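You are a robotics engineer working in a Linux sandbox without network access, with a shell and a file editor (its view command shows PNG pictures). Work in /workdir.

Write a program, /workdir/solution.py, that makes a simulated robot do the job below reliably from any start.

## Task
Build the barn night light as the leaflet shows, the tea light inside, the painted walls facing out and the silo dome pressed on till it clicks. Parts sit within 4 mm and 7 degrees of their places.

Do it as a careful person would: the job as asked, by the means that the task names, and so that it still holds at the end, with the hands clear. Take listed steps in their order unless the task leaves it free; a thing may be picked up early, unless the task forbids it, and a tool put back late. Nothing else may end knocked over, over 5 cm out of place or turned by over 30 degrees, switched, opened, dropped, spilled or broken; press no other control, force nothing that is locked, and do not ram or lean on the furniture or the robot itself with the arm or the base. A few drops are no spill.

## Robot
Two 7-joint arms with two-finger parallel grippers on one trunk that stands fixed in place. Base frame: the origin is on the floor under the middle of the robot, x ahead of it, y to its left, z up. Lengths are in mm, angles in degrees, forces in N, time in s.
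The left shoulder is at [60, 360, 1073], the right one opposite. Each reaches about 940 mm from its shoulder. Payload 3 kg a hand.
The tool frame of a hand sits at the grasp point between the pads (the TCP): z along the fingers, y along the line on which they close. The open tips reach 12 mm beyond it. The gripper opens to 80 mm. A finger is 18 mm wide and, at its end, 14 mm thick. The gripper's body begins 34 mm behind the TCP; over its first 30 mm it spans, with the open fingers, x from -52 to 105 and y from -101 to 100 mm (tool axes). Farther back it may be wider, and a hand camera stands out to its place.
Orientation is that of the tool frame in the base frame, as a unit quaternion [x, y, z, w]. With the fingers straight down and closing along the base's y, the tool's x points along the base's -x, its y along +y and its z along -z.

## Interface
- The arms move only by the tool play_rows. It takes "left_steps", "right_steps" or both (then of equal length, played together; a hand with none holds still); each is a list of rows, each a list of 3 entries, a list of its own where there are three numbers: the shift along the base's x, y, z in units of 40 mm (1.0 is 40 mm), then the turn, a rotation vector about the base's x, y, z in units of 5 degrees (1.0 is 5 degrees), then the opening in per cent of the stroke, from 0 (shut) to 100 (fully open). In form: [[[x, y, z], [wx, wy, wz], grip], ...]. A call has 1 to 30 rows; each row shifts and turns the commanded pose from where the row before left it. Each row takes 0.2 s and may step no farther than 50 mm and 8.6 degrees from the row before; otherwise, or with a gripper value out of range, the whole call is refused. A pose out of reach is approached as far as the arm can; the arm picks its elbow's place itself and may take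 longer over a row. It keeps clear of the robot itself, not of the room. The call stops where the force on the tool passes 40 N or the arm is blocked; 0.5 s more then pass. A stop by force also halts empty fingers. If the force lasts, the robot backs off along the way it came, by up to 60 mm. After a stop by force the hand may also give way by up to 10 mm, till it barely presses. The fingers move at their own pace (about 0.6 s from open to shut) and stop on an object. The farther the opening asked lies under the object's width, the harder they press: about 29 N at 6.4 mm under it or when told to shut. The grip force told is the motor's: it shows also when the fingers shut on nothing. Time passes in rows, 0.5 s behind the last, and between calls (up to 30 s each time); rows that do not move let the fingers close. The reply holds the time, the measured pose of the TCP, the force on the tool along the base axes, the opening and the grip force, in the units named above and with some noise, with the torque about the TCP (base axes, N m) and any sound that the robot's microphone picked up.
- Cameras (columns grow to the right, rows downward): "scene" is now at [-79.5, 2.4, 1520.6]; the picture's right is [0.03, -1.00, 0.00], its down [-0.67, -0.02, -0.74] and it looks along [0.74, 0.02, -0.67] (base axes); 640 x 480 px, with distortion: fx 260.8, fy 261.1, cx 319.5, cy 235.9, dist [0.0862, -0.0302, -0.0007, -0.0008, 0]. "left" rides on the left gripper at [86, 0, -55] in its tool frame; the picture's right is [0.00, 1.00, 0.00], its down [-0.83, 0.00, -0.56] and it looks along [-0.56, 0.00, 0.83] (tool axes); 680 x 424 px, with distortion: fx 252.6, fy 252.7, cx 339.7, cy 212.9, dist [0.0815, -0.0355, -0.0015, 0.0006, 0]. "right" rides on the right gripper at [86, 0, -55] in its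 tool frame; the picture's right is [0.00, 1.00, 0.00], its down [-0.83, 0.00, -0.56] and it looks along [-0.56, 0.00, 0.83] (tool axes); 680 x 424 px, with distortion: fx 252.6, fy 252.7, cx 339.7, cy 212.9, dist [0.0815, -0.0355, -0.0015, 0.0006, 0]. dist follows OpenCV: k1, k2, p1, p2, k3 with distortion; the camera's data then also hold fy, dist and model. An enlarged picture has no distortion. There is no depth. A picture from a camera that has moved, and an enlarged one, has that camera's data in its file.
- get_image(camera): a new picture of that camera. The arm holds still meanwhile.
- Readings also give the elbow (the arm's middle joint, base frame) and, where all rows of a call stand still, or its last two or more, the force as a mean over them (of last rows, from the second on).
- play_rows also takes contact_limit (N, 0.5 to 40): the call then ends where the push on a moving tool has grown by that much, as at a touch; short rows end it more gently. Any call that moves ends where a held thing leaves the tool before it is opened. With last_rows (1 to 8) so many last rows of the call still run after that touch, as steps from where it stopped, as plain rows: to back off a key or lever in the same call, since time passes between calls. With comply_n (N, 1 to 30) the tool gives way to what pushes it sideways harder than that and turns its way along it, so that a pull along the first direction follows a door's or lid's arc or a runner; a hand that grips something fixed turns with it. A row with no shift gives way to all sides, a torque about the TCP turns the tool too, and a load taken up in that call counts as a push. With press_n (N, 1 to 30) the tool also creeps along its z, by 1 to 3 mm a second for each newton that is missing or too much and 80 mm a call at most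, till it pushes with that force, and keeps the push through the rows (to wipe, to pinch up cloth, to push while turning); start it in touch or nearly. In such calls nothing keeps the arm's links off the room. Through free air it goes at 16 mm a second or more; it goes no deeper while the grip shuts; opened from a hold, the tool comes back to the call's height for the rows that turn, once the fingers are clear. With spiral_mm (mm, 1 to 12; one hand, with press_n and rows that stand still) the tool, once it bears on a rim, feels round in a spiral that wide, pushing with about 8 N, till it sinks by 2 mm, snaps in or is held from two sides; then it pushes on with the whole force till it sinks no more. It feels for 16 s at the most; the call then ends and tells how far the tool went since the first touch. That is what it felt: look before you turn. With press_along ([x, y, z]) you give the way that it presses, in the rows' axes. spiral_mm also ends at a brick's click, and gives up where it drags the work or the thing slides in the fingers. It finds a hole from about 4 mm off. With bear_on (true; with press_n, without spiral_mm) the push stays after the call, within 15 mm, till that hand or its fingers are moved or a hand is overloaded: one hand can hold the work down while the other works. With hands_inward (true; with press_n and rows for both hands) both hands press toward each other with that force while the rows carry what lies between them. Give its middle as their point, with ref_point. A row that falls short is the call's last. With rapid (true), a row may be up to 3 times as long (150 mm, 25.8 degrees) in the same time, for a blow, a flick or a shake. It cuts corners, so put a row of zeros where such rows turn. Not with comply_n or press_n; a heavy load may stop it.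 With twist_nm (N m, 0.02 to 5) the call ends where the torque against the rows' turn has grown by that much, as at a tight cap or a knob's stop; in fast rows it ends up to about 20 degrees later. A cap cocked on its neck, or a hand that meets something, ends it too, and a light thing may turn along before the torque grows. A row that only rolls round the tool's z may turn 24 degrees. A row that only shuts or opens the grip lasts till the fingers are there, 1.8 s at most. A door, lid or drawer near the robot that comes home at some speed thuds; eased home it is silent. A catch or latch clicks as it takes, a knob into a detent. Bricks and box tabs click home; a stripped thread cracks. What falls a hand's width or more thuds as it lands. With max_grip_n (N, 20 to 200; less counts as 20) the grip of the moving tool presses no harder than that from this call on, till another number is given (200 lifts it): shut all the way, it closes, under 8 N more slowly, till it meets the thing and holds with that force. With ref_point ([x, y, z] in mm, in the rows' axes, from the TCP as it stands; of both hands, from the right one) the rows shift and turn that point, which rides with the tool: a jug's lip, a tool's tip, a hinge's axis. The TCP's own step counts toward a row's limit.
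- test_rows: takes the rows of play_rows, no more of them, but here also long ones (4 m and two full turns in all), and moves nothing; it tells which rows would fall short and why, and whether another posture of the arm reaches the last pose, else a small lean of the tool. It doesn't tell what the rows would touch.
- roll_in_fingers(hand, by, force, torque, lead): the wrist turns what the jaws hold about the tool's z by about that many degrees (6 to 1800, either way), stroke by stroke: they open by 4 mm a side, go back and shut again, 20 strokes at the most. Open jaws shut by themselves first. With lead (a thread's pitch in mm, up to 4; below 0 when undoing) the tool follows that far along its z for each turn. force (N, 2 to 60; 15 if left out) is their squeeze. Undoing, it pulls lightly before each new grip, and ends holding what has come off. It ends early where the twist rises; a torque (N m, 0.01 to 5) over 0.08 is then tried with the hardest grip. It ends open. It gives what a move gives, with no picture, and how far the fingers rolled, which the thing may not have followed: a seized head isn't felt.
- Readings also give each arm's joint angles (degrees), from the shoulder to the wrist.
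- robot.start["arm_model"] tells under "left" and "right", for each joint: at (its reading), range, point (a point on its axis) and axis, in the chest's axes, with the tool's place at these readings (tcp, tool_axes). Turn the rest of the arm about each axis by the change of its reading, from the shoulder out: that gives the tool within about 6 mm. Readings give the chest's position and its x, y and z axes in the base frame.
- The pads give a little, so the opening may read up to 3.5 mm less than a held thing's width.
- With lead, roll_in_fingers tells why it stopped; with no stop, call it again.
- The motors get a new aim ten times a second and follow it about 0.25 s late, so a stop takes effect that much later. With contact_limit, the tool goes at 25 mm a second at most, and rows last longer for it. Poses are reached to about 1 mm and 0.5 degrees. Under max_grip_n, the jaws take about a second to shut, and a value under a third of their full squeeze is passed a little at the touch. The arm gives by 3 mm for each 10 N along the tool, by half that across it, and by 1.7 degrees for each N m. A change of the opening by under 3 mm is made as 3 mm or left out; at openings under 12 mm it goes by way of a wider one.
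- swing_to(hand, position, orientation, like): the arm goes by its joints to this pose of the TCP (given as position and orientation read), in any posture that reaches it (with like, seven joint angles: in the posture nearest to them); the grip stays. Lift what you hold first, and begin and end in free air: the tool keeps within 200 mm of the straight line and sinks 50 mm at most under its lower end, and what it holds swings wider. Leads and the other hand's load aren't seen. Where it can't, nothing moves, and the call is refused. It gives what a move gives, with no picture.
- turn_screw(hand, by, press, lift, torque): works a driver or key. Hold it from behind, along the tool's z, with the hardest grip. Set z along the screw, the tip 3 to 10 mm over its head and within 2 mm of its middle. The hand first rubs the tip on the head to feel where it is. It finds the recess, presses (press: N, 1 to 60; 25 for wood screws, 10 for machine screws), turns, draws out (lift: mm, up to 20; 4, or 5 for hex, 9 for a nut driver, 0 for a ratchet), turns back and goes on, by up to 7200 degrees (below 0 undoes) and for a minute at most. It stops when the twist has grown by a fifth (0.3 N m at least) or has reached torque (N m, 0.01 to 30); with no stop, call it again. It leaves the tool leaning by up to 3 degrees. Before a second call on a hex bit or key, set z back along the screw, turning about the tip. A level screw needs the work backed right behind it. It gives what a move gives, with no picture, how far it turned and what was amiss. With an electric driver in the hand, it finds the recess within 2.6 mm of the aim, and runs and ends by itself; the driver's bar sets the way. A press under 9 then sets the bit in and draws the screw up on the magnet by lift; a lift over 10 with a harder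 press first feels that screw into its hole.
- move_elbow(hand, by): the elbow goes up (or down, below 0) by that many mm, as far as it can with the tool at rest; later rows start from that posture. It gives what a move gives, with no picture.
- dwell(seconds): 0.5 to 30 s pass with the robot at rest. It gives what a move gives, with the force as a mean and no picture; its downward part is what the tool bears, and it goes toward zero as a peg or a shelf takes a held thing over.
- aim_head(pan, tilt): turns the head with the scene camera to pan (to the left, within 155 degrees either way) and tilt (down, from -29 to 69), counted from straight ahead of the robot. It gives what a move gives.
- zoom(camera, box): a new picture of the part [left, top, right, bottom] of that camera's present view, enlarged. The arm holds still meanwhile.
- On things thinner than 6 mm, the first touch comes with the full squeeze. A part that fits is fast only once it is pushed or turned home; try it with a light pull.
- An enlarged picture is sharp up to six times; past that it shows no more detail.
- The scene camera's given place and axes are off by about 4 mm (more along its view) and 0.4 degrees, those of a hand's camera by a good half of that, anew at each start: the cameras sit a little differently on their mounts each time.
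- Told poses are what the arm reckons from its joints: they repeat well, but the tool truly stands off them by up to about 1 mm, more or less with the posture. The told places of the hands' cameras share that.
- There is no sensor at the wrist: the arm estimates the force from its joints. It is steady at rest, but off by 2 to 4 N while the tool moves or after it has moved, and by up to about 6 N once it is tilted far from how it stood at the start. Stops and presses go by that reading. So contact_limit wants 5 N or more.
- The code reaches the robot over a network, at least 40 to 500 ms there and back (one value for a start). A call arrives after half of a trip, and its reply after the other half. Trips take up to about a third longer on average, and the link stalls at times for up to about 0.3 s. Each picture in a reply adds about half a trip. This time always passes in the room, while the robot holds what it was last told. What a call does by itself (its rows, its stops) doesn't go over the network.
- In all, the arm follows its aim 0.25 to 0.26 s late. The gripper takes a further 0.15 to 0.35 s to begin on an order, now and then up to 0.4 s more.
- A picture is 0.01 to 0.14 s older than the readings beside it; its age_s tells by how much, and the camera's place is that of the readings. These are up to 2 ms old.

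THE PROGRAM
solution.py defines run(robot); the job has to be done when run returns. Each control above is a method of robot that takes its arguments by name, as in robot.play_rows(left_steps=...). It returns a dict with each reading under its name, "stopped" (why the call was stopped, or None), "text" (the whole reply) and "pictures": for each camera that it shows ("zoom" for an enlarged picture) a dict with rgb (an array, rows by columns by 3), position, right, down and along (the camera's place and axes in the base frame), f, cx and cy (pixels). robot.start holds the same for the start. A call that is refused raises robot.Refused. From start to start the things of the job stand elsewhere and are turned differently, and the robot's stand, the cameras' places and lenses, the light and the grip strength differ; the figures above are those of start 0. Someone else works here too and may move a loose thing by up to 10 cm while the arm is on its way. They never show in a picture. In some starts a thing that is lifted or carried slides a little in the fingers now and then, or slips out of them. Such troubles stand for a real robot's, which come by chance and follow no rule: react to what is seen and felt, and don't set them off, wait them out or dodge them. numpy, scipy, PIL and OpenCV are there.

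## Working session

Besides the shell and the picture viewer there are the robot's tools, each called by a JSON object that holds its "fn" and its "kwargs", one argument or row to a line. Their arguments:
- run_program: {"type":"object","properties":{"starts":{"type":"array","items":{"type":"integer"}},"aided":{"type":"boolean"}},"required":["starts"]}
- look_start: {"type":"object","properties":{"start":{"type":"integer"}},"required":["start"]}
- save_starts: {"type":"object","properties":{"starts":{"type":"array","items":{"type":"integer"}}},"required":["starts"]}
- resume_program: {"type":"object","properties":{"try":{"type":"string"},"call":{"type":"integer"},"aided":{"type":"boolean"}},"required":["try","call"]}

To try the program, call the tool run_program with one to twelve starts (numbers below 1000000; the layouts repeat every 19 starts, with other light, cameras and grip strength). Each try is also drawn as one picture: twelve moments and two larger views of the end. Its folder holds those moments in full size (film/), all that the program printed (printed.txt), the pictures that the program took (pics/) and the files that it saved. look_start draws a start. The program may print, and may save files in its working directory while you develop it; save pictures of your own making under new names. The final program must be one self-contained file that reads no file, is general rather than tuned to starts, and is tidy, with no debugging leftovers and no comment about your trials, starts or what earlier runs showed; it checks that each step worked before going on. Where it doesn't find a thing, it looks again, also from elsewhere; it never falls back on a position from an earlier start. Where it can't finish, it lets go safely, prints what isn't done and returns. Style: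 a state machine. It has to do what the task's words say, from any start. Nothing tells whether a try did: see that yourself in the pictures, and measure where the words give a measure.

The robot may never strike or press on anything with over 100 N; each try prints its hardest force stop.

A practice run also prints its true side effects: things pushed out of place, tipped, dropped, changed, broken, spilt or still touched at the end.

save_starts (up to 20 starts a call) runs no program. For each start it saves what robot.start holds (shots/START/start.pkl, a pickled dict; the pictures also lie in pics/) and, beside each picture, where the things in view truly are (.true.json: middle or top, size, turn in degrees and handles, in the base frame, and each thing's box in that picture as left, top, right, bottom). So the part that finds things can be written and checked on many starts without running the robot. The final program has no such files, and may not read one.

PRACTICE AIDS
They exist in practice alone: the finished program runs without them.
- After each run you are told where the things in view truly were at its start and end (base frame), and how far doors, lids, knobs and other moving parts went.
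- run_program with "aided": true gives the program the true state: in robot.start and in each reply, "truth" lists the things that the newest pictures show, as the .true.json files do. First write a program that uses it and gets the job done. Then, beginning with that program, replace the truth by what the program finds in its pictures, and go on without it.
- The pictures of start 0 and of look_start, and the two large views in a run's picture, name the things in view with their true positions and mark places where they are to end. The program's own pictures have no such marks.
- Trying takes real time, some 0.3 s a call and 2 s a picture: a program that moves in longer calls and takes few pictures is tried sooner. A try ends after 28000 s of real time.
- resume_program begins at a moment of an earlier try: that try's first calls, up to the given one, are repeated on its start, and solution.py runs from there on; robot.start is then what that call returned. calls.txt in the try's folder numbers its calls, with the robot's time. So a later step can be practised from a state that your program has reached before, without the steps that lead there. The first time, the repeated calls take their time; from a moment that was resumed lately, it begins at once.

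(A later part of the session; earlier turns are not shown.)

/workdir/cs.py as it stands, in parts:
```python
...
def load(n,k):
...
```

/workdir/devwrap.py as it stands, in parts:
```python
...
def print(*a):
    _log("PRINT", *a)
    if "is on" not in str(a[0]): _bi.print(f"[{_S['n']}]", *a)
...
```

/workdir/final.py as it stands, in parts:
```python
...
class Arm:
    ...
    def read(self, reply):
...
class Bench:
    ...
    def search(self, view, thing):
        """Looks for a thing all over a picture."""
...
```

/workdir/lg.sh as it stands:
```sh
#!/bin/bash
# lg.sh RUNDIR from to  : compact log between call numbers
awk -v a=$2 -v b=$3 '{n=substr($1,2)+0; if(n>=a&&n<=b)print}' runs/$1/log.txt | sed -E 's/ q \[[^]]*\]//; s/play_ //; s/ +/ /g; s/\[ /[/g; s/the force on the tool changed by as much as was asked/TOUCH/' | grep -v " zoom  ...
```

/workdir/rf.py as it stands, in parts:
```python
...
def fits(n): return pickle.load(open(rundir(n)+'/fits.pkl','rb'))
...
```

```bash
cd /workdir && ./lg.sh 028_start64 303 416 150 | grep -v "fit#.*\(pine\|fence\|sunfl\|heart\|rack\|board\)" | awk '{n=substr($1,2)+0; if(n<=340 && /PRINT|best|==/ || n>=383) print}'; python - <<'E'
import pickle
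R=pickle.load(open('/workdir/keep/028_start64/fits.pkl','rb'));seen=set()
for r in R:
    if r['pic'] in seen or not 270<r['pic']<480: continue
    seen.add(r['pic'])
    print(r['pic'],[(t['name'][:14],t['centre'],t['tilt']) for t in r['truth'] if 'gable' in t['name'] or 'roof' in t['name']])
E
```

```text
[303 675] PRINT The left wall is on.
[303 675] == choose left wall
[303 675] == pick right wall
[312 689] PRINT Trouble: stopped in row 6 (left hand): the held thing left the tool; the commanded pose is now the measured one
[312 689] == recover right wall
[314 693] == survey right wall
[319 700] == seek right wall
[326 714] best#260 right wall True 0.95/1092 @ [748.38 240.37 779.79] tilt 1 true-err [0.38 0.37 -0.21] -0.1 tilt 0 off 
[326 714] best#261 right wall True 0.95/1092 @ [748.38 240.37 779.79] tilt 1 true-err [0.38 0.37 -0.21] -0.1 tilt 0 off 
[326 714] == choose right wall
[326 714] == pick right wall
[337 755] PRINT Trouble: INJECT right wall
[337 755] == recover right wall
[339 758] == survey right wall
[383 878] fit#286 right wall 0.90/206/0.54 [0.41 0.2 0.08 0.22 -0.09 -0.21] @ [657.8 6.96 855.9 ] -9.5 true-err [-0.97 0.87 0.38] -0.5 tilt 3
[383 878] fit#287 right wall 0.89/204/0.41 [0.45 0.16 1.43 0.2 -0.23 -0.21] @ [657.99 6.88 854.83] -9.5 true-err [-0.84 0.81 -0.69] -0.5 tilt 3
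[384 882] r 11 [-1.1 0.6 -27.8] 9.0 -> [657.7, 10.0, 886.9] F [-0.6, 0.7, 0.8] o 6.9 g 35.9 
[385 882] fit#289 right wall 0.91/206/0.65 [0.12 -0.04 -0.06 0.13 0.1 -0.12] @ [657.12 7.7 827.75] -9.6 true-err [-0.64 1.74 0.23] -0.6 tilt 3
[385 882] fit#290 right wall 0.88/206/0.51 [0.23 -0.08 1.55 0.12 -0.07 -0.1 ] @ [657.4 7.6 826.88] -9.6 true-err [-0.43 1.66 -0.65] -0.6 tilt 3
[386 889] r 30 [-0.3 0.2 -14.7] 9.0 -> [657.4, 10.1, 872.3] F [-0.8, 0.9, 2.5] o 6.9 g 35.9 
[387 895] r 30 [0. 0. -46.6] 9.0 -> [656.9, 10.0, 826.6] F [-0.2, 1.3, 1.6] o 6.9 g 36.2 
[388 896] r 1 [0. 0. -0.3] 9.0 -> [657.0, 9.7, 825.2] F [-1.3, 1.7, 1.5] o 6.9 g 35.9 
[388 896] == release right wall
[389 897] r 2 [0 0 0] -> [657.0, 9.7, 825.2] F [-1.2, 1.7, 1.4] o 17.7 g 0.0 
[390 900] r 8 [0.5 3.3 59.7] -> [657.4, 13.3, 885.4] F [-0.2, 0.7, 0.3] o 17.7 g 0.0 
[390 900] == check right wall
[391 901] r 4 [-0.1 0.1 17.7] -> [657.4, 13.0, 903.2] F [0.4, 1.1, 2.1] o 17.7 g 0.0 
[392 903] r 9 [-32.7 -24.5 3.6] -> [624.7, -11.0, 906.1] F [0.5, 0.3, 1.0] o 17.7 g 0.0 
[393 903] fit#292 right wall 0.91/420/0.83 [-0.39 -0.11 0.48 0.24 -0.28 -0.29] @ [656.11 6.41 762.19] -9.9 true-err [-1.02 1.28 0.69] 0.1 tilt 0
[393 903] PRINT The right wall is on.
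[393 903] == choose right wall
[393 903] == survey roof
[394 908] r 21 [-194.7 -508.8 143.5] -> [430.1, -519.6, 1049.9] F [-0.2, 1.1, 1.2] o 17.7 g 0.0 
[395 910] swing r 0 -> [430.0, -519.9, 1049.6] F [0.8, 1.0, 1.4] o 17.7 g 0.0 
[396 911] aim_h r 0 -> [430.0, -519.9, 1049.9] F [0.8, 1.0, 1.3] o 17.7 g 0.0 
[397 911] fit#295 roof 0.78/373/0.65 [0.03 0. 0. 0. 0. -0.01] @ [820.15 -309.08 740. ] -101.2 true-err [-1.85 0.92 0. ] -0.2 tilt 0
[397 911] fit#296 cupola 0.81/70/0.70 [-0.01 0.01 0. 0. 0. 0.02] @ [600.66 -430.07 740.03] -90.4 true-err [-3.34 2.93 0.03] -0.4 tilt 0
[397 911] fit#297 lower white ring 1.00/78/0.97 [-0. 0. 0. 0. 0. 0.] @ [708.38 -280.61 740.03] -90.0 
[397 911] fit#298 red ring 0.88/138/0.84 [-0.02 -0. 0. 0. 0. 0. ] @ [559.01 -345.01 740.03] -90.0 
[397 911] fit#299 upper white ring 1.00/83/0.97 [0.01 -0. 0. 0. 0. 0. ] @ [625.21 -261.11 740.03] -90.0 true-err [-1.79 1.89 0.03] 21.0 tilt 0
[397 911] fit#300 dome 1.00/90/0.98 [-0.02 -0. 0. 0. 0. 0. ] @ [694.8 -386.82 740.03] -90.0 
[397 911] == choose roof
[397 911] == pick roof
[397 911] plan right [-0. -0. 64.5 0. -0. 90. ] 0 0
[398 916] r 19 [390.2 210.8 -185.4] -> [819.9, -309.3, 864.6] F [0.3, 1.3, 1.8] o 33.9 g 0.1 
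[399 916] fit#301 roof 0.84/371/0.72 [2.22 0.21 0.48 0. 0. -0. ] @ [822.37 -308.88 740.48] -101.2 true-err [0.37 1.12 0.48] -0.2 tilt 0
[400 918] r 6 [2.3 0.2 -29. ] -> [822.4, -309.3, 835.2] F [-0.8, 0.5, 1.8] o 33.9 g 0.0 
[401 918] fit#302 roof 0.77/354/0.59 [-0.34 -0.21 0.17 0. 0. 0.01] @ [822.04 -309.09 740.17] -101.2 true-err [0.04 0.91 0.17] -0.2 tilt 0
[402 921] r 11 [0. 0.1 -26.4] 9.0 -> [822.2, -309.0, 808.3] F [0.2, 0.7, 0.6] o 33.9 g 0.2 
[403 922] r 4 [0.1 0. -3.8] 9.0 -> [822.6, -308.8, 805.1] F [0.2, -0.1, 0.4] o 33.9 g 0.1 
[404 924] r 2 [0 0 0] -> [822.6, -308.9, 805.2] F [-0.2, 0.1, 0.5] o 21.3 g 36.1 
[405 925] r 6 [0.1 -0.1 14.1] -> [822.8, -309.1, 819.3] F [0.4, 0.8, 0.6] o 21.3 g 36.1 
[405 925] == carry roof
[406 927] r 8 [0.2 -0.1 135.9] -> [822.9, -309.6, 955.2] F [0.2, -0.1, -0.7] o 21.3 g 36.6 
[407 931] r 16 [-160. 358.5 -0.1] -> [663.1, 49.9, 955.0] F [0.1, 0.1, 0.2] o 21.3 g 35.9 
[408 933] r 5 [-0.1 -0.1 -38.4] -> [662.6, 49.1, 916.9] F [-0.2, 0.7, 1.1] o 21.3 g 36.2 
[408 933] == insert roof
[409 933] fit#304 roof 0.83/356/0.77 [-0.67 0.13 -0.55 -0.14 0.05 -0.19] @ [661.54 49.96 851.27] -99.9 true-err [-0.25 0.89 0.27] 0.1 tilt 0
[409 933] fit#305 roof 0.86/355/0.83 [-0.6 0.14 2.09 -0.14 0.05 -0.19] @ [661.6 49.96 851.13] -99.9 true-err [-0.18 0.88 0.13] 0.1 tilt 0
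[409 933] fit#306 roof 0.86/355/0.83 [-0.55 0.15 5.01 -0.13 0.07 -0.19] @ [661.63 49.96 851.05] -99.8 true-err [-0.15 0.88 0.05] 0.2 tilt 0
[410 936] r 11 [2.1 0.7 -27.2] 9.0 -> [664.7, 49.5, 889.5] F [-0.7, 0.4, 1.0] o 21.3 g 36.1 
[411 936] fit#308 roof 0.90/359/0.89 [-0.17 0.1 0.02 -0.06 0.13 -0.03] @ [663.61 50.06 824.29] -99.4 true-err [-0.35 1.04 0.29] -0.4 tilt 0
[411 936] fit#309 roof 0.91/356/0.90 [-0.14 0.09 2.21 -0.05 0.13 -0.03] @ [663.62 50.06 824.26] -99.4 true-err [-0.34 1.03 0.26] -0.4 tilt 0
[411 936] fit#310 roof 0.91/358/0.89 [-0.11 0.11 5.15 -0.06 0.14 -0.02] @ [663.65 50.06 824.2 ] -99.4 true-err [-0.31 1.03 0.2 ] -0.4 tilt 0
[412 944] r 30 [0. -0.2 -16.3] 9.0 -> [665.5, 49.4, 876.4] F [-1.9, 0.0, 7.2] o 21.3 g 36.1 
[412 944] == release roof
[413 946] r 2 [0 0 0] -> [665.3, 49.3, 876.4] F [-1.2, 1.2, 1.8] o 32.4 g 0.1 
[414 948] r 9 [-0.1 -0.3 60. ] -> [665.2, 49.2, 933.0] F [-0.8, 1.4, 0.4] o 32.4 g 0.0 
[414 948] == check roof
[415 950] r 5 [-10.4 1.1 -4.4] -> [654.2, 50.4, 928.7] F [0.9, 0.7, 1.8] o 32.4 g 0.0 
[416 950] fit#312 roof 0.92/378/0.88 [-0.01 0.11 0.86 -0.4 0.13 0.19] @ [664.15 50.09 811.06] -99.4 true-err [-0.61 0.96 0.06] -0.4 tilt 0
[416 950] PRINT The roof is on.
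[416 950] == choose roof
[416 950] == survey cupola
272 [('barn gable', [708.0, 43.0, 848.0], 0), ('barn gable', [620.0, 56.0, 806.0], 0), ('barn roof', [822.0, -310.0, 777.0], 0)]
274 [('barn gable', [708.0, 42.0, 819.0], 0), ('barn gable', [620.0, 56.0, 806.0], 0), ('barn roof', [822.0, -310.0, 777.0], 0)]
279 [('barn gable', [707.0, 42.0, 806.0], 0), ('barn gable', [620.0, 56.0, 806.0], 0), ('barn roof', [822.0, -310.0, 777.0], 0)]
283 [('barn gable', [707.0, 42.0, 806.0], 0), ('barn gable', [620.0, 56.0, 806.0], 0), ('barn roof', [822.0, -310.0, 777.0], 0)]
292 [('barn gable', [707.0, 42.0, 806.0], 0), ('barn gable', [620.0, 56.0, 806.0], 0), ('barn roof', [822.0, -310.0, 777.0], 0)]
294 [('barn gable', [707.0, 42.0, 806.0], 0), ('barn gable', [620.0, 56.0, 806.0], 0), ('barn roof', [822.0, -310.0, 777.0], 0)]
303 [('barn gable', [707.0, 42.0, 806.0], 0), ('barn gable', [620.0, 56.0, 806.0], 0), ('barn roof', [822.0, -310.0, 777.0], 0)]
307 [('barn gable', [707.0, 42.0, 806.0], 0), ('barn gable', [620.0, 56.0, 806.0], 0), ('barn roof', [822.0, -310.0, 777.0], 0)]
319 [('barn gable', [707.0, 42.0, 806.0], 0), ('barn gable', [620.0, 56.0, 806.0], 0), ('barn roof', [822.0, -310.0, 777.0], 0)]
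321 [('barn gable', [707.0, 42.0, 806.0], 0), ('barn gable', [620.0, 56.0, 806.0], 0), ('barn roof', [822.0, -310.0, 777.0], 0)]
329 [('barn gable', [707.0, 42.0, 806.0], 0), ('barn gable', [620.0, 56.0, 806.0], 0), ('barn roof', [822.0, -310.0, 777.0], 0)]
343 [('barn gable', [707.0, 42.0, 806.0], 0), ('barn gable', [620.0, 56.0, 806.0], 0), ('barn roof', [822.0, -310.0, 777.0], 0)]
345 [('barn gable', [707.0, 42.0, 806.0], 0), ('barn gable', [620.0, 56.0, 806.0], 0), ('barn roof', [822.0, -310.0, 777.0], 0)]
353 [('barn gable', [707.0, 42.0, 806.0], 0), ('barn gable', [620.0, 56.0, 806.0], 0), ('barn roof', [822.0, -310.0, 777.0], 0)]
355 [('barn gable', [707.0, 42.0, 806.0], 0), ('barn gable', [620.0, 56.0, 806.0], 0), ('barn roof', [822.0, -310.0, 777.0], 0)]
363 [('barn gable', [707.0, 42.0, 806.0], 0), ('barn gable', [620.0, 56.0, 806.0], 0), ('barn roof', [822.0, -310.0, 777.0], 0)]
383 [('barn gable', [707.0, 42.0, 806.0], 0), ('barn gable', [620.0, 56.0, 806.0], 0), ('barn roof', [822.0, -310.0, 777.0], 0)]
385 [('barn gable', [707.0, 42.0, 806.0], 0), ('barn gable', [620.0, 56.0, 806.0], 0), ('barn roof', [822.0, -310.0, 777.0], 0)]
393 [('barn gable', [707.0, 42.0, 806.0], 0), ('barn gable', [620.0, 56.0, 806.0], 0), ('barn roof', [822.0, -310.0, 777.0], 0)]
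397 [('barn gable', [707.0, 42.0, 806.0], 0), ('barn gable', [620.0, 56.0, 806.0], 0), ('barn roof', [822.0, -310.0, 777.0], 0)]
399 [('barn gable', [707.0, 42.0, 806.0], 0), ('barn gable', [620.0, 56.0, 806.0], 0), ('barn roof', [822.0, -310.0, 777.0], 0)]
401 [('barn gable', [707.0, 42.0, 806.0], 0), ('barn gable', [620.0, 56.0, 806.0], 0), ('barn roof', [822.0, -310.0, 777.0], 0)]
409 [('barn gable', [707.0, 42.0, 806.0], 0), ('barn gable', [620.0, 56.0, 806.0], 0), ('barn roof', [662.0, 49.0, 888.0], 0)]
411 [('barn gable', [707.0, 42.0, 806.0], 0), ('barn gable', [620.0, 56.0, 806.0], 0), ('barn roof', [664.0, 49.0, 861.0], 0)]
416 [('barn gable', [707.0, 42.0, 806.0], 0), ('barn gable', [620.0, 56.0, 807.0], 0), ('barn roof', [665.0, 49.0, 848.0], 0)]
420 [('barn gable', [707.0, 42.0, 806.0], 0), ('barn gable', [620.0, 56.0, 807.0], 0), ('barn roof', [665.0, 49.0, 848.0], 0)]
423 [('barn gable', [707.0, 42.0, 806.0], 0), ('barn gable', [620.0, 56.0, 807.0], 0), ('barn roof', [665.0, 49.0, 848.0], 0)]
425 [('barn gable', [707.0, 42.0, 806.0], 0), ('barn gable', [620.0, 56.0, 807.0], 0), ('barn roof', [665.0, 49.0, 848.0], 0)]
432 [('barn gable', [707.0, 42.0, 806.0], 0), ('barn gable', [620.0, 56.0, 807.0], 0), ('barn roof', [665.0, 49.0, 848.0], 0)]
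434 [('barn gable', [707.0, 42.0, 806.0], 0), ('barn gable', [620.0, 56.0, 807.0], 0), ('barn roof', [665.0, 49.0, 848.0], 0)]
439 [('barn gable', [707.0, 42.0, 806.0], 0), ('barn gable', [620.0, 56.0, 806.0], 0), ('barn roof', [665.0, 49.0, 848.0], 0)]
445 [('barn gable', [707.0, 42.0, 806.0], 0), ('barn gable', [620.0, 56.0, 806.0], 0), ('barn roof', [665.0, 49.0, 848.0], 0)]
453 [('barn gable', [707.0, 42.0, 806.0], 0), ('barn gable', [620.0, 56.0, 806.0], 0), ('barn roof', [665.0, 49.0, 848.0], 0)]
455 [('barn gable', [707.0, 42.0, 806.0], 0), ('barn gable', [620.0, 56.0, 806.0], 0), ('barn roof', [665.0, 49.0, 848.0], 0)]
460 [('barn gable', [707.0, 42.0, 806.0], 0), ('barn gable', [620.0, 56.0, 806.0], 0), ('barn roof', [665.0, 49.0, 848.0], 0)]
464 [('barn gable', [707.0, 42.0, 806.0], 0), ('barn gable', [620.0, 56.0, 806.0], 0), ('barn roof', [665.0, 49.0, 848.0], 0)]
467 [('barn gable', [707.0, 42.0, 806.0], 0), ('barn gable', [620.0, 56.0, 806.0], 0), ('barn roof', [665.0, 49.0, 848.0], 0)]
469 [('barn gable', [707.0, 42.0, 806.0], 0), ('barn gable', [620.0, 56.0, 806.0], 0), ('barn roof', [665.0, 49.0, 848.0], 0)]
```

```bash
cd /workdir && ./lg.sh 028_start64 622 632 170 | grep -v "fit#"; cat drops.py | head -5; ls runs | cut -c1-3 | uniq -c | tail -12
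```

```text
[622 1351] l 12 [0.3 0.1 -29.1] 9.0 -> [685.9, 284.6, 807.8] F [0.1, 2.5, 4.7] o 21.0 g 0.1 
[623 1352] l 4 [0. -0.1 -4.1] 9.0 -> [686.0, 284.8, 802.7] F [-0.9, 1.4, 4.3] o 21.0 g 0.2 
[624 1354] l 2 [0 0 0] -> [685.7, 284.8, 803.7] F [-0.1, 3.4, 2.2] o 8.1 g 36.3 
[625 1355] l 6 [-0.2 0.3 14.4] -> [685.8, 284.1, 818.2] F [0.4, 1.4, 4.3] o 8.1 g 35.4 
[626 1357] l 7 [0.1 -0.5 115.4] -> [686.3, 284.7, 932.8] F [-0.2, 2.4, 1.9] o 8.1 g 36.1 
[627 1360] l 10 [-36.5 -204.9 -0.3] -> [649.5, 79.2, 933.2] F [-0.2, 2.1, 2.6] o 8.1 g 36.0 
[628 1361] l 4 [-4.72 -26.25 0. ] -> [644.8, 52.9, 933.0] F [-0.8, 4.3, 4.1] o 11.1 g 0.1 
[628 1361] SLIP right sunflower tool-frame [57.96 -17.87 141.98] at [645.0, 143.0, 786.0] tilt 0 yaw -99.0
[629 1363] l 2 [0 0 0] -> [644.8, 52.9, 932.9] F [-0.7, 4.2, 4.1] o 0.0 g 28.3 
[629 1363] PRINT Trouble: INJECT right sunflower
[629 1363] == recover right sunflower
[630 1364] l 2 [0 0 0] -> [644.8, 52.9, 932.9] F [-0.7, 4.2, 4.1] o 18.0 g 0.1 
[631 1366] l 8 [-0.4 0.1 59.9] -> [644.6, 52.8, 993.3] F [0.7, 2.4, 0.7] o 18.0 g 0.0 
[631 1366] == survey right sunflower
[632 1371] l 20 [-214.4 467.1 57. ] -> [429.4, 520.5, 1050.4] F [-1.8, 1.4, 3.7] o 18.0 g 0.1 

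def run(robot):
    rng = np.random.RandomState(int(abs(robot.start['left_position'][0]) * 100))
    job = Job(_Rec(robot)); b = job.bench; out = []
    b.board_haul = lambda: None
      4 017
      8 018
     10 019
      8 020
      4 021
      1 022
     12 023
      2 024
      1 025
     12 026
     12 027
     12 028
```

```bash
cd /workdir && cat > nat.py <<'E'
# natural drops: time since grip, phase
import glob,re,sys
tot=0
for d in sorted(glob.glob('runs/0*_start*')):
    if int(d[5:8])<int(sys.argv[1]): continue
    try: L=open(d+'/log.txt').read().split('\n')
    except: continue
    tg=None;part=None;state=None;n=0;out=[]
    for i,l in enumerate(L):
        m=re.match(r'\[(\d+) (\d+)\] (.*)',l)
        if not m: continue
        c,t,r=int(m[1]),int(m[2]),m[3]
        if r.startswith('=='): state=r.split()[1];part=' '.join(r.split()[2:]); n+=state=='pick'
        if r.startswith('play_') and '[0 0 0]' in r: tg=(t,c)
        if r.startswith('play_') and 'left the tool' in r:
            mm=re.match(r'play_ (\w) (\d+) \[(.*?)\].*?-> \[(.*?)\]',r);row=re.search(r'row (\d+)',r)[1]
            out.append(f"   {c} {part} {state} +{t-tg[0]}s call+{c-tg[1]} row {row}/{mm[2]} d[{' '.join(str(round(float(x))) for x in mm[3].split())}] z{float(mm[4].split(',')[2]):.0f}")
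        if 'slipped out' in r or 'losing its' in r: out.append(f"   {c} {part} {state} +{t-tg[0]}s {r[15:]}")
    if out: print(d[5:],n,'picks');print('\n'.join(out))
    tot+=n
print(tot)
E
python nat.py 19
```

```text
019_start10 11 picks
   191 left wall carry +7s call+4 row 5/20 d[-42 -317 0] z952
019_start13 21 picks
   148 left wall carry +4s call+2 row 7/7 d[0 0 127] z951
   307 red ring carry +4s call+2 row 9/10 d[0 0 208] z970
019_start14 7 picks
   71 front gable carry +4s call+2 row 6/7 d[0 0 128] z964
020_start20 16 picks
   107 heart pick +4s call+2 row 7/7 d[0 0 115] z913
021_start15 15 picks
   301 red ring pick +2s call+1 row 6/6 d[0 0 14] z784
   371 dome carry +7s call+3 row 11/14 d[-55 338 0] z977
021_start17 1 picks
   40 tea light insert +14s call+6 row 6/10 d[-2 0 -27] z798
021_start18 21 picks
   36 tea light carry +3s call+2 row 6/8 d[0 0 136] z880
   304 lower white ring carry +3s call+2 row 5/10 d[0 0 207] z862
023_start0 29 picks
   594 red ring pick +2s call+1 row 6/6 d[0 0 14] z783
023_start13 30 picks
   349 right wall pick +2s call+1 row 5/6 d[0 0 14] z829
   688 upper white ring pick +2s call+1 row 6/6 d[0 0 14] z784
023_start2 30 picks
   119 front gable carry +6s call+4 row 3/12 d[-36 -268 0] z982
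023_start6 31 picks
   36 tea light carry +3s call+2 row 5/8 d[0 0 136] z856
   513 upper white ring pick +4s call+2 row 6/6 d[0 0 66] z848
026_start39 24 picks
   243 cupola carry +4s call+2 row 6/8 d[0 0 159] z909
   438 left sunflower carry +6s call+3 row 4/11 d[-70 -233 0] z1016
   526 left sunflower carry +23s call+8 row 9/10 d[0 0 -167] z862
   615 left pine carry +4s call+2 row 8/9 d[0 0 189] z1025
026_start40 22 picks
   36 tea light carry +4s call+2 row 8/8 d[0 0 137] z912
   275 roof insert +10s the roof has slipped out
027_start46 8 picks
   120 lower white ring carry +4s call+2 row 5/8 d[0 0 136] z865
   121 lower white ring recover +6s the right hand is losing its hold
   171 lower white ring carry +4s call+2 row 8/8 d[0 0 136] z919
   172 lower white ring recover +6s the right hand is losing its hold
027_start47 20 picks
   100 cupola carry +8s call+3 row 18/18 d[127 -452 0] z915
   353 upper white ring carry +4s call+2 row 7/10 d[0 0 207] z936
027_start49 22 picks
   71 front gable carry +4s call+2 row 5/7 d[0 0 127] z934
027_start50 21 picks
   258 cupola carry +4s call+2 row 7/8 d[0 0 159] z916
028_start54 26 picks
   652 lower white ring carry +4s call+2 row 7/10 d[0 0 207] z929
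028_start58 40 picks
   634 upper white ring carry +3s call+2 row 7/10 d[0 0 207] z923
028_start62 30 picks
   278 right wall carry +4s call+2 row 4/7 d[0 0 128] z903
   600 upper white ring carry +5s call+2 row 6/10 d[0 0 207] z903
   738 right sunflower hand_over +4s call+2 row 7/11 d[0 0 233] z907
   818 right sunflower carry +23s call+7 row 6/11 d[0 0 -184] z949
028_start63 26 picks
   535 right sunflower carry +5s call+2 row 10/10 d[0 0 198] z1016
028_start64 32 picks
   191 back gable carry +3s call+2 row 6/7 d[0 0 127] z961
   312 right wall pick +2s call+1 row 6/6 d[0 0 14] z831
   889 left fence carry +8s call+4 row 8/10 d[0 0 -168] z856
   975 right fence carry +4s call+2 row 10/10 d[0 0 198] z997
1472
```

```bash
cd /workdir && cat src/2_vision.py
```

```text
# --------------------------------------------------------------------- seeing

OPPONENT = np.array([[0.12, 0.12, 0.12], [0.7, 0.0, -0.7], [-0.4, 0.8, -0.4]], np.float32).T


def tones_of(rgb):
    """Brightness and two hues, on a scale whose steps don't depend on the camera's gains.

    Brightness counts less, since it goes with the shadows.
    """
    return 100 * np.log(rgb + 15) @ OPPONENT


SEARCHED = np.arange(520, 1040, 4.0), np.arange(-660, 700, 4.0)     # x and y of the table in reach


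@dataclass
class Match:
    """How well a model lies on a picture."""
    share: float = 0.0      # of the edge points in view, those found where the model has them
    count: int = 0
    least: float = 0.0      # the share among the edges that run the way that fits worst

    def good(self, share=0.55):
        return self.share >= share and self.count >= 12


class View:
    """An undistorted picture, with the things that may show in it."""

    def __init__(self, picture, camera, things, table_height, table_colour):
        self.rgb = picture["rgb"].astype(np.float32)
        self.size = np.array(self.rgb.shape[1::-1])
        self.focal, self.centre = picture["f"], np.array([picture["cx"], picture["cy"]])
        self.camera, self.eye = camera, camera[:3, 3]
        self.things, self.table_height, self.table_colour = things, table_height, table_colour

    def project(self, points):
        local = (points - self.eye) @ self.camera[:3, :3]
        return self.centre + self.focal * local[..., :2] / np.maximum(local[..., 2:], 1.0)

    def rays(self, pixels):
        local = np.concatenate([(pixels - self.centre) / self.focal, np.ones_like(pixels[..., :1])], -1)
        return unit(local @ self.camera[:3, :3].T)

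    def shows(self, pixels):
        return ((pixels > 4) & (pixels < self.size - 5)).all(-1)

    @staticmethod
    def sample(image, pixels):
        return cv2.remap(image, pixels.astype(np.float32), None, cv2.INTER_LINEAR,
                         borderMode=cv2.BORDER_REPLICATE)

    def render(self, pixels):
        """The distance and the colour that the models give at these pixels."""
        rays = self.rays(pixels)
        depth = (self.eye[2] - self.table_height + 3) / np.maximum(-rays[:, 2], 1e-3)
        colour = np.tile(self.table_colour, (len(rays), 1))
        for thing in self.things:
            if not thing.known:
                continue
            to_middle, pose = thing.middle() - self.eye, thing.pose
            near = np.flatnonzero(to_middle @ to_middle - (rays @ to_middle) ** 2 < thing.shape.radius ** 2)
            if len(near):
                reach, coat, normal = thing.shape.cast(apply(inv(pose), self.eye), rays[near] @ pose[:3, :3])
                hit = reach < depth[near]
                depth[near[hit]] = reach[hit]
                colour[near[hit]] = coat[hit] * (0.62 + 0.38 * np.maximum(normal[hit] @ pose[2, :3], -0.3))[:, None]
        return depth, colour

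    def edges(self, things, faint=False):
        """The clean, unhidden edges of the things: points, normals in the picture, colour steps.

        With `faint`, edges between like colours count too; their step is unknown and given as zero.
        """
        points, tangents = np.hstack([thing.edges_from(self.eye) for thing in things])
        pixels = self.project(points)
        keep = np.flatnonzero(self.shows(pixels))
        keep = keep[::len(keep) // 1200 + 1]
        keep = keep[self.render(pixels[keep])[0] > norm(points[keep] - self.eye) - 0.7]
        points, pixels = points[keep], pixels[keep]
        normals = unit(self.project(points + 0.1 * tangents[keep]) - pixels)[:, ::-1] * (-1, 1)
        beside = pixels + np.array([-2, -0.5, 0.5, 2])[:, None, None] * normals
        tones = tones_of(self.render(beside.reshape(-1, 2))[1]).reshape(4, -1, 3)
        steps = tones[2] - tones[1]
        blur = norm(tones[1] - tones[0]) + norm(tones[3] - tones[2])
        clean = (norm(steps) > 12) & (blur < 0.4 * norm(steps))
        unknown = faint & (norm(steps * (1, 4, 4)) < 24) & (blur < 6)
        steps[unknown], clean[unknown] = 0, True
        return points[clean], normals[clean], steps[clean]

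    def offsets(self, points, normals, steps, reach):
        """How far along its normal (px) each edge lies in the picture; nan where it doesn't show."""
        limit = np.clip(reach * self.focal / norm(points - self.eye), 2.5, 60)
        along = np.arange(-np.ceil(limit.max()) - 3, np.ceil(limit.max()) + 3.1, 0.5)
        line = self.project(points)[:, None] + along[:, None] * normals[:, None]
        aside = normals[:, None, ::-1] * (-1, 1)
        colours = sum(self.sample(self.rgb, line + k * aside) for k in (-1, 0, 1)) / 3
        response = norm(gaussian_filter1d(colours, 1.4, axis=1, order=1) @ OPPONENT * (2, 1, 1))
        change = 6 * gaussian_filter1d(tones_of(colours), 2.0, axis=1, order=1)
        expected = norm(steps)[:, None]
        likeness = np.where(expected, (unit(change) * unit(steps)[:, None]).sum(2), 1)
        sharpness = (response - 1.2 * gaussian_filter1d(response, 6, axis=1)) / 1.2
        strength = np.where(expected, likeness * norm(change) / (expected + 1e-9), sharpness)
        peak = ((response == maximum_filter(response, (1, 3))) & (likeness > 0.35)
                & (strength > 0.15) & (response > 0.6) & (abs(along) <= limit[:, None]))
        merit = peak * likeness * np.minimum(strength, 0.8) * (1 - 0.6 * (along / limit[:, None]) ** 2)
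        row, best = np.arange(len(points)), merit.argmax(1).clip(1, len(along) - 2)
        before, at, after = (response[row, best + k] for k in (-1, 0, 1))
        fine = 0.25 * (before - after) / np.minimum(before - 2 * at + after, -1e-6)
        return np.where(peak[row, best], along[best] + fine, np.nan)

    def gauge(self, things, reach, nudges, faint):
        """One row for each edge point of the things.

        It holds the normal (2), the offset, the pixels to a mm, the lens's
        possible error, and how far each of the small motions would move it.
        """
        points, normals, steps = self.edges(things, faint)
        if len(points) < 4:
            return np.zeros((0, 5 + len(nudges)))
        pixels = self.project(points)
        return np.column_stack([
            normals, self.offsets(points, normals, steps, reach), self.focal / norm(points - self.eye),
            0.005 * self.focal * (norm(pixels - self.centre) / self.focal) ** 3,
            *[((self.project(apply(nudge, points)) - pixels) * normals).sum(1) for nudge in nudges]])

    def strange_edges(self):
        """For each of eight directions, a map of the picture's edges that no known thing accounts for."""
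        down, right = np.gradient(cv2.GaussianBlur(tones_of(self.rgb), (0, 0), 1.2), axis=(0, 1))
        steepest = np.hypot(norm(down), norm(right)) + 1e-6
        grain = cv2.medianBlur(np.uint8(100 * np.minimum(steepest, 1.2)), 17) / 100
        known = np.zeros(steepest.shape, np.uint8)
        for thing in self.things:
            if thing.known and thing.shape in (BOARD, RACK):
                pixels = self.project(apply(thing.pose, thing.shape.points))
                known[tuple(pixels[self.shows(pixels)].round().astype(int).T[::-1])] = 1
            elif thing.known and thing.shape is not PALM and (thing.middle() - self.eye) @ self.camera[:3, 2] > 60:
                cv2.fillConvexPoly(known, self.outline(thing.corners()), 1)
        strength = np.clip(2 * (steepest - 2.2 * grain - 0.2), 0, 1) * (1 - cv2.dilate(known, np.ones((7, 7))))
        return np.array([strength * (norm(np.cos(a) * right + np.sin(a) * down) / steepest) ** 8
                         for a in np.arange(8) * np.pi / 8], np.float32)

    def votes(self, maps, thing, shifts):
        """How well the thing's edges lie along those in the maps, for each of these shifts of it."""
        points, tangents = thing.edges_from(self.eye)
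        some = np.linspace(0, len(points) - 1, 70).astype(int)
        pixels = self.project(points[some])
        along = self.project(points[some] + tangents[some]) - pixels
        way = np.round(np.arctan2(along[:, 0], -along[:, 1]) * 8 / np.pi).astype(int) % 8
        moved = self.project(thing.middle() + shifts) - self.project(thing.middle())
        column, row = np.clip((pixels + moved[:, None] + 0.5).astype(int), 0, self.size - 1).T
        return norm(along) @ maps[way[:, None], row, column] / norm(along).sum()

    def balance(self):
        """Scales the colours so that the table looks as it does to the scene camera."""
        pixels = self.project(np.stack(np.meshgrid(*SEARCHED, self.table_height), -1)[:, 20:, 0])
        self.rgb *= self.table_colour / np.median(self.sample(self.rgb, pixels)[self.shows(pixels)], 0)

    def likeness(self, colour):
        """A map of how much each pixel looks like this colour, in light or in shade."""
        smooth = cv2.GaussianBlur(self.rgb, (0, 0), 1.0)
        ratio = np.log((smooth + 10) / (np.float32(colour) + 10))
        light = ratio.mean(2)
        off_hue = norm(ratio - light[..., None]) / (0.16 + 0.3 * np.log(colour).std())
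        off_light = np.maximum(abs(light + 0.25) - 0.45, 0) / 0.15
        return np.exp(-0.5 * (off_hue ** 2 + off_light ** 2)).astype(np.float32)

    def on_level(self, pixels, height):
        rays = self.rays(pixels)
        return self.eye + rays * ((height - self.eye[2]) / np.minimum(rays[..., 2:], -1e-3))

    def outline(self, points):
        return cv2.convexHull(self.project(points).round().astype(np.int32))[:, 0]

    def guesses(self, shape, poses, count):
        """Where on the table the picture has the shape's colour and outline, best first.

        `poses` are the ways in which it may stand, each at x = y = 0.
        """
        alike = self.likeness(shape.colours[0])
        alike *= alike > self.likeness(self.table_colour)
        for thing in self.things:
            if thing.known and thing.carrier is None and thing.shape is not PALM:
                cv2.fillConvexPoly(alike, self.outline((thing.corners() + thing.middle() / 4) * 0.8), 0)
        places = np.stack(np.meshgrid(*SEARCHED, apply(poses[0], shape.middle)[2]), -1)[:, :, 0]
        pixels = self.project(places)
        filled, around = (cv2.GaussianBlur(self.sample(alike, pixels) * self.shows(pixels), (0, 0), shape.radius / k)
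                          for k in (12, 5))
        filled -= 0.8 * around
        seeds = np.argwhere((filled == maximum_filter(filled, 7)) & (filled > 0.05))
        found = []
        for seed in sorted(seeds, key=lambda s: -filled[tuple(s)])[:2 * count]:
            for pose in poses:
                pose = shift(*places[tuple(seed)][:2]) @ pose
                outline = self.outline(apply(pose, shape.corners))
                rim = int(np.ptp(outline, axis=0).max() / 12) + 2
                corner, size = outline.min(0) - rim, np.ptp(outline, axis=0) + 2 * rim + 1
                if (size > 1.5 * self.size).any():
                    continue
                body = cv2.fillConvexPoly(np.zeros(size[::-1], np.float32), outline - corner, 1)
                around = cv2.dilate(body, np.ones((2 * rim + 1,) * 2)) - body
                patch = cv2.warpAffine(alike, np.c_[np.eye(2), size // 2 - corner], 2 * size)
                scores = cv2.matchTemplate(patch, body / body.sum() - around / around.sum(), cv2.TM_CCORR)
                _, score, _, best = cv2.minMaxLoc(scores)
                middle = apply(pose, shape.middle)
                moved = self.on_level(self.project(middle[None]) + best - size // 2, middle[2])[0]
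                found.append((score, shift(*(moved - middle)) @ pose))
        return [pose for _, pose in sorted(found, key=lambda f: -f[0])[:count]]


def fit(views, thing, spread, reach, about=None):
    """Moves the thing till its edges lie on those in the pictures.

    `spread` is the doubt about each of the three shifts and turns, in the
    frame `about` (by default the thing's own); `reach` is how far to search.
    """
    about = thing.pose if about is None else about
    start, spread, six = inv(about) @ thing.pose, np.array(spread, float), np.zeros(6)
    group = [t for t in views[0].things if t.rides_on(thing)]
    reaches = [reach * 0.6 ** k for k in range(8) if reach * 0.6 ** k > 1.3]
    for reach in reaches[:1] + reaches + [1.0]:
        nudges = [about @ motion(six + 0.01 * d) @ inv(about @ motion(six)) for d in np.diag(spread)]
        rows = np.vstack([view.gauge(group, reach, nudges, thing.astray) for view in views])
        found = rows[np.isfinite(rows[:, 2])]
        if len(found) < 8:
            return Match(0.0, len(rows))
        (offsets, scale, lens_error), slopes = found[:, 2:5].T, found[:, 5:] / 0.01
        drift, change = six / np.maximum(spread, 1e-9), np.zeros(6)
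        for width in (1.0, 0.6, 0.4, 0.25, 0.2):
            noise = np.maximum(width * reach * scale, 0.45 + lens_error / 2)
            weight = 0.15 / (noise ** 2 + (offsets - slopes @ change) ** 2) * min(reach, 3) ** 2
            change = np.linalg.solve((slopes.T * weight) @ slopes + np.eye(6), (slopes.T * weight) @ offsets - drift)
        six += change * spread
        thing.pose = about @ motion(six) @ start
    leeway = np.maximum((0.5 if len(views) == 1 else 0.9) * scale, 0.9) + lens_error
    close, normals = found[abs(offsets - slopes @ change) < leeway, :2], rows[:, :2]
    shares = np.linalg.eigvals(np.linalg.solve(normals.T @ normals + np.eye(2), close.T @ close))
    return Match(len(close) / len(rows), len(rows), shares.real.min())


def refine(views, thing, spread, reach, share=0.4):
    """Fits the thing if it shows, and tells whether it does."""
    before = thing.local
    found = fit(views, thing, spread, reach).good(share)
    thing.local = thing.local if found else before
    return found


def best_fit(views, thing, poses):
    """Fits the thing freely from each of the poses and keeps the best. Of equals, the nearest to the first wins."""
    best, best_score = None, 20
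    others = np.array([other.middle() for other in views[0].things if other.known and not other.rides_on(thing)])
    for thing.pose in poses:
        match = fit(views, thing, (4, 4, 5, 10, 10, 8), 6, shift(*thing.middle()))
        score = (match.share - 0.4) * match.count * (1 - norm(six_of(inv(poses[0]) @ thing.pose)[3:]) / 1800)
        plausible = match.count > 4 * thing.shape.radius and norm(others - thing.middle()).min() > 7
        if score > best_score and match.good(0.6) and plausible:
            best, best_score = thing.pose, score
    thing.pose = poses[0] if best is None else best
    return best is not None


def tumbles(views, thing, site, on_table):
    """Poses near the site in which a thing that has fallen would account for strange edges."""
    maps = [view.strange_edges() for view in views]
    places = site + np.stack(np.meshgrid(*[np.arange(-180, 181, 2.0)] * 2, 0), -1)[:, :, 0]
    strange, seen = np.zeros((2, *places.shape[:2]))
    for view, edges in zip(views, maps):
        pixels = view.project(places)
        shown = view.shows(pixels) & (on_table(view.on_level(pixels, view.table_height)) > 4)
        strange += shown * view.sample(cv2.blur(edges.max(0), (3, 3)), pixels)
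        seen += shown
    strange = cv2.GaussianBlur(strange / (seen + 0.5), (0, 0), thing.shape.radius / 4)
    seeds = np.argwhere((strange == maximum_filter(strange, 15)) & (strange > 0.01))
    seeds = sorted(seeds, key=lambda seed: -strange[tuple(seed)])
    stride = 1.5 + thing.shape.radius / 25
    shifts = stride * grid(range(-11, 12), range(-11, 12), [0])
    blur = round(stride * views[0].focal / norm(views[0].eye - site)) | 1
    maps = [np.array([cv2.blur(cv2.dilate(m, np.ones((blur, blur))), (blur, blur)) for m in edges]) for edges in maps]
    found = []
    for seed, stance in itertools.product([site] + [places[tuple(s)] for s in seeds[:5]], stances(thing.shape)):
        trials = []
        slabs = [t.shape.distance(apply(inv(t.pose), seed[None]) * (1, 1, 0) - UP * 9) for t in views[0].things[:2]]
        levels = [0] * int(min(slabs) > -8) + [19] * int(min(slabs) < 25)
        for level, yaw in itertools.product(levels, range(0, 360, 12)):
            thing.local = shift(*seed[:2], views[0].table_height + level) @ turn(z=yaw) @ stance
            votes = sum(view.votes(edges, thing, shifts) for view, edges in zip(views, maps))
            trials.append((votes.max(), yaw, shift(*shifts[votes.argmax()]) @ thing.local))
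        trials.sort(key=lambda trial: -trial[0])
        found += trials[:1] + [trial for trial in trials if abs(wrap(trial[1] - trials[0][1])) > 50][:1]
    thing.local = None
    return [pose for _, _, pose in sorted(found, key=lambda trial: -trial[0])]


def stances(shape):
    """The ways in which a shape may come to rest, each with its middle over the origin."""
    if shape in (WHITE_RING, RED_RING):
        tips = [turn(x=tip) for tip in (0, 30, 60, 90)]
    elif shape in ROUND:
        tips = [turn(x=tip) for tip in (0, 30, 90, 135, 180)]
    elif shape in (CUPOLA, ROOF):
        tips = [turn(), turn(x=85), turn(y=85), turn(x=180), turn(y=130)]
    else:
        tips = ([turn(x=tip) for tip in (0, 30, -30, 52, -52, 74, -74, 90, -90, 135, -135, 180)]
                + [turn(y=tip) for tip in (40, -40, 80, -80, 130, -130)])
    tips = [tip @ shift(*-shape.middle) for tip in tips]
    return [shift(z=-apply(tip, shape.corners)[:, 2].min()) @ tip for tip in tips]


def lookalikes(thing):
    """The thing's pose, and those in which it would fill much the same room."""
    middle = shift(*thing.shape.middle)
    flips = [turn(), turn(x=180), turn(y=180), turn(z=180)] + [turn(z=90), turn(z=-90)] * (thing.shape is CUPOLA)
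    return [thing.pose @ middle @ flip @ inv(middle) for flip in flips]


def camera_of(picture):
    pose = np.eye(4)
    pose[:3] = np.column_stack([picture[key] for key in ("right", "down", "along", "position")])
    return motion(six_of(pose))
```

```bash
cd /workdir && cat tq.py rf.py tl.py dd.py
```

```text
# locate + make_room reasoning on recorded cases
from cs import *
import multiprocessing as mp
def desc(p):
    g=p.grasp;return f"{p.arm.side[0]} w{g.width:.0f} @{np.round(apply(p.hold,(0,0,3.5))).astype(int)} c{g.cost:.1f}".replace('  ',' ').replace('[ ','[')+(' > '+desc(p.then) if p.then else '')
def one(a):
    n,c,*k=a.split(':');B=bests(n,int(c));i,l=B[int(k[0])] if k else [x for x in B if 'true-err' in x[1]][0]
    b,V,part,step,rec=load(n,i);t0=time.time();it=iter(V*3);part.last_pose=rec['poses'][0]
    b.rest=b.travel=lambda *a,**k:None;b.look=lambda *a:next(it)
    site=np.mean([v.on_level(v.size[None]/2.,755)[0,:2] for v in V],0)
    if not b.locate(part,site): return f'{a} not found {time.time()-t0:.0f}s'
    q=min((q for q in rec['views'][0]['truth'] if part.name.split()[-1] in q['name']),key=lambda q:norm(part.middle()-q['centre']),default=dict(centre=0,tilt=0))
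    out=f"{a} {part.name} err {norm(part.middle()-q['centre']):.1f} tilt {angle(part.pose[:3,2],UP):.0f}/{q['tilt']} {time.time()-t0:.0f}s"
    return reason(b,part,step,out,t0)
def reason(b,part,step,out,t0):
    b.rack_home=flat(b.rack.pose)
    for _ in range(6):
        p=b.route(step)
        if p: out+=' ROUTE '+desc(p);break
        H=b.hindrances(step);out+=' | '+str([t.name for t in H])
        s=next((s for t in H for s in b.asides(t,part,None) if b.route(s)),None)
        if s: out+=f' {s.part.name} to {s.seat[:2,3]}';s.part.local=s.seat;continue
        h=b.freeing_haul(part)
        if not h: out+=' STUCK';break
        out+=f' haul {h.way[-1]-h.way[0]}';on=outside(h.way[0],RACK_SIZE,part.middle()[None,:2])<-3
        if on: part.pose=h.goal@inv(b.rack.pose)@part.pose
        b.rack.pose=h.goal
    return out+f' {time.time()-t0:.0f}s'
if __name__=='__main__':
    with mp.Pool(2) as P:
        for r in P.imap(one,sys.argv[1:],1): print(r,flush=True)
# replay fits of a run:  python rf.py RUN fitno [fitno...]
import sys,pickle,glob,json
from dev import show
exec(compile(open('/workdir/final.py').read(),'final.py','exec'))
np.set_printoptions(suppress=True,precision=2,linewidth=200)
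def rundir(n):
    n=str(n)
    return sorted(glob.glob('/workdir/keep/%03d_*'%int(n) if n.isdigit() else '/workdir/keep/%03d_start%s'%(int(n.split('_')[0]),n.split('_')[1])))[0]
def fits(n): return pickle.load(open(rundir(n)+'/fits.pkl','rb'))
def scene(n,rec):
    board,rack=Thing('board',BOARD),Thing('rack',RACK)
    things=[board,rack]+[s.part for s in leaflet(board,rack)]+make_hand(DOWN,0)+make_hand(DOWN,0)
    for t,(c,l) in zip(things,rec['state']): t.carrier=None if c is None else things[c];t.local=l
    zs=[int(l[1:].split()[0]) for l in open(rundir(n)+'/log.txt') if '] zoom ' in l]
    rgb=cv2.imread(sorted(glob.glob(rundir(n)+'/pics/*_zoom.png'),key=lambda f:int(f.split('/')[-1].split('_')[0]))[zs.index(rec['pic'])])[:,:,::-1]
    v=View(dict(rgb=rgb,f=rec['f'],cx=rec['c'][0],cy=rec['c'][1]),rec['camera'],things,740.,rec['colour'])
    return v,things[rec['thing']]
def draw(v,things,s=2,crop=None,faint=False):
    im=cv2.resize(v.rgb.astype(np.uint8),None,fx=s,fy=s,interpolation=cv2.INTER_CUBIC)
    P,n,st=v.edges(things,faint)
    if len(P):
        o=v.offsets(P,n,st,1.0);px=v.project(P);tol=np.maximum(.5*v.focal/norm(P-v.eye),.9)
        for q,d,t in zip(px,o,tol):
            cv2.circle(im,tuple(np.round(((q+.5)*s-.5)*16).astype(int)),18,(0,255,0) if abs(d)<t else (255,255,0) if np.isfinite(d) else (255,0,255),-1,cv2.LINE_AA,4)
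        if crop:
            a=np.maximum((px.min(0)-crop)*s,0).astype(int);b=((px.max(0)+crop)*s).astype(int);im=im[a[1]:b[1],a[0]:b[0]]
    return im
def refit(n,k,F=None):
    rec=(F or fits(n))[k];v,t=scene(n,rec);b=t.pose;fr=b if rec['about'] is None else rec['about']
    m=fit([v],t,rec['spread'],rec['reach'],rec['about'])
    print(k,t.name,'%.2f/%d'%(m.share,m.count),six_of(inv(fr)@t.pose@inv(b)@fr))
    return v,t
def fitsize(im,w=680,h=424):
    s=min(w/im.shape[1],h/im.shape[0]);im=cv2.resize(im,None,fx=s,fy=s,interpolation=cv2.INTER_AREA);o=np.zeros((h,w,3),np.uint8);o[:im.shape[0],:im.shape[1]]=im[:h,:w];return o
if __name__=='__main__':
    ims=[];crop=None if 'full' in sys.argv else 40
    for k in sys.argv[2:]:
        if k.lstrip('-').isdigit():
            v,t=refit(sys.argv[1],int(k));ims.append(fitsize(draw(v,[x for x in v.things if x.known and x.rides_on(t)],2,crop)))
    show(ims,2)
# test locate on the drop samples
from dd import *
import multiprocessing as mp,time
cv2.setNumThreads(1)
S=samples()
class RB:
    start=pickle.load(open('shots/0/start.pkl','rb'))
def bench(i):
    s=S[i];V,part=views(s);q=truth(s,V,part);b=Bench(RB());b.front_edge=[0,545]
    for t,u in zip(b.things,V[0].things):
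        t.local=u.local;t.carrier=u.carrier and b.things[V[0].things.index(u.carrier)]
    part=b.things[V[0].things.index(part)]
    for v in V: v.things=b.things+v.things[-6:]
    step=[x for x in b.steps if x.part is part][0]
    part.last_pose=shift(*s['site'][:2],850)@turn(z=yaw_of(b.rack.pose))
    return b,V,part,q,step
def one(i):
    b,V,part,q,step=bench(i);t0=time.time();it=iter(V*3)
    b.rest=b.travel=lambda *a,**k:None;b.look=lambda *a:next(it)
    ok=b.locate(part,S[i]['site'][:2]);t1=time.time()
    if not ok: return i,None,f"{i} {part.name} not found",False
    P=part.pose;m=fit(V,part,(.01,)*6,1);part.pose=P
    e=norm(part.middle()-q['centre']) if q else np.nan;tilt=angle(P[:3,2],UP)
    return i,P,f"{i} {part.name} sh{m.share:.2f}/{m.count} err {e:.1f} tilt {tilt:.0f}/{q['tilt'] if q else '?'} d{norm((part.middle()-S[i]['site'])[:2]):.0f} low {part.corners()[:,2].min():.1f} t{t1-t0:.0f}",(q is not None and e<2.3 and abs(tilt-q['tilt'])<3) and m.share>.65,[t.local for t in b.things]
if __name__=='__main__':
    I=[int(a) for a in sys.argv[1:] if a.isdigit()] or range(len(S))
    with mp.Pool(2) as P: R=P.map(one,I,1)
    for r in R:
        if not r[3] or 'v' in sys.argv: print(r[2])
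    print(sum(r[3] for r in R),'of',len(R));pickle.dump(R,open('data/tl.pkl' if len(I)<50 else 'data/tl_all.pkl','wb'))
import rf
from rf import *
def samples():
    out=[]
    for d in sorted(glob.glob('/workdir/keep/020_*')):
        n='20_'+d.split('start')[1]
        for s in fits(n): s['run']=n;out.append(s)
    return out
def views(s):
    """views sharing one set of things, each with its own hands"""
    V=[];things=None
    for r in s['views']:
        v,t=scene(s['run'],r)
        things=things or v.things[:-6];v.things=things+v.things[-6:];V.append(v)
    return V,things[s['views'][0]['thing']]
def truth(s,V,part):
    c=[q for r in s['views'] for q in r['truth'] if part.name.split()[-1] in q['name'] and q['centre'][2]>700 and all(norm(t.middle()-q['centre'])>5 for t in V[0].things if t.known)]
    c=[q for q in c if norm((s['site']-q['centre'])[:2])<(60 if 'ring' in part.name else 260)]
    return min(c,key=lambda q:norm(s['site']-q['centre'])) if c else None
if __name__=='__main__':
    S=samples();ims=[];ims2=[]
    for i,s in enumerate(S):
        V,part=views(s);q=truth(s,V,part);c=np.array(q['centre']) if q else s['site']
        v=min(V,key=lambda v:norm((v.project(c)-v.size/2)/v.size));p=v.project(c);k=170/(150*v.focal/norm(c-v.eye))
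        im=cv2.warpAffine(v.rgb.astype(np.uint8),np.array([[k,0,85-k*p[0]],[0,k,85-k*p[1]]]),(170,170))
        cv2.putText(im,f"{i} {part.name.split()[-1][:4]} "+(f"t{q['tilt']} d{norm((s['site']-c)[:2]):.0f}" if q else '?'),(2,12),0,.42,(0,255,0),1,cv2.LINE_AA)
        (ims2 if part.shape in rf.ROUND+(rf.ROOF,rf.CUPOLA) else ims).append(im)
    show(ims,8,out='m1.png');show(ims2,9,out='m2.png');print(len(ims),len(ims2),V[0].size,V[0].focal)
```

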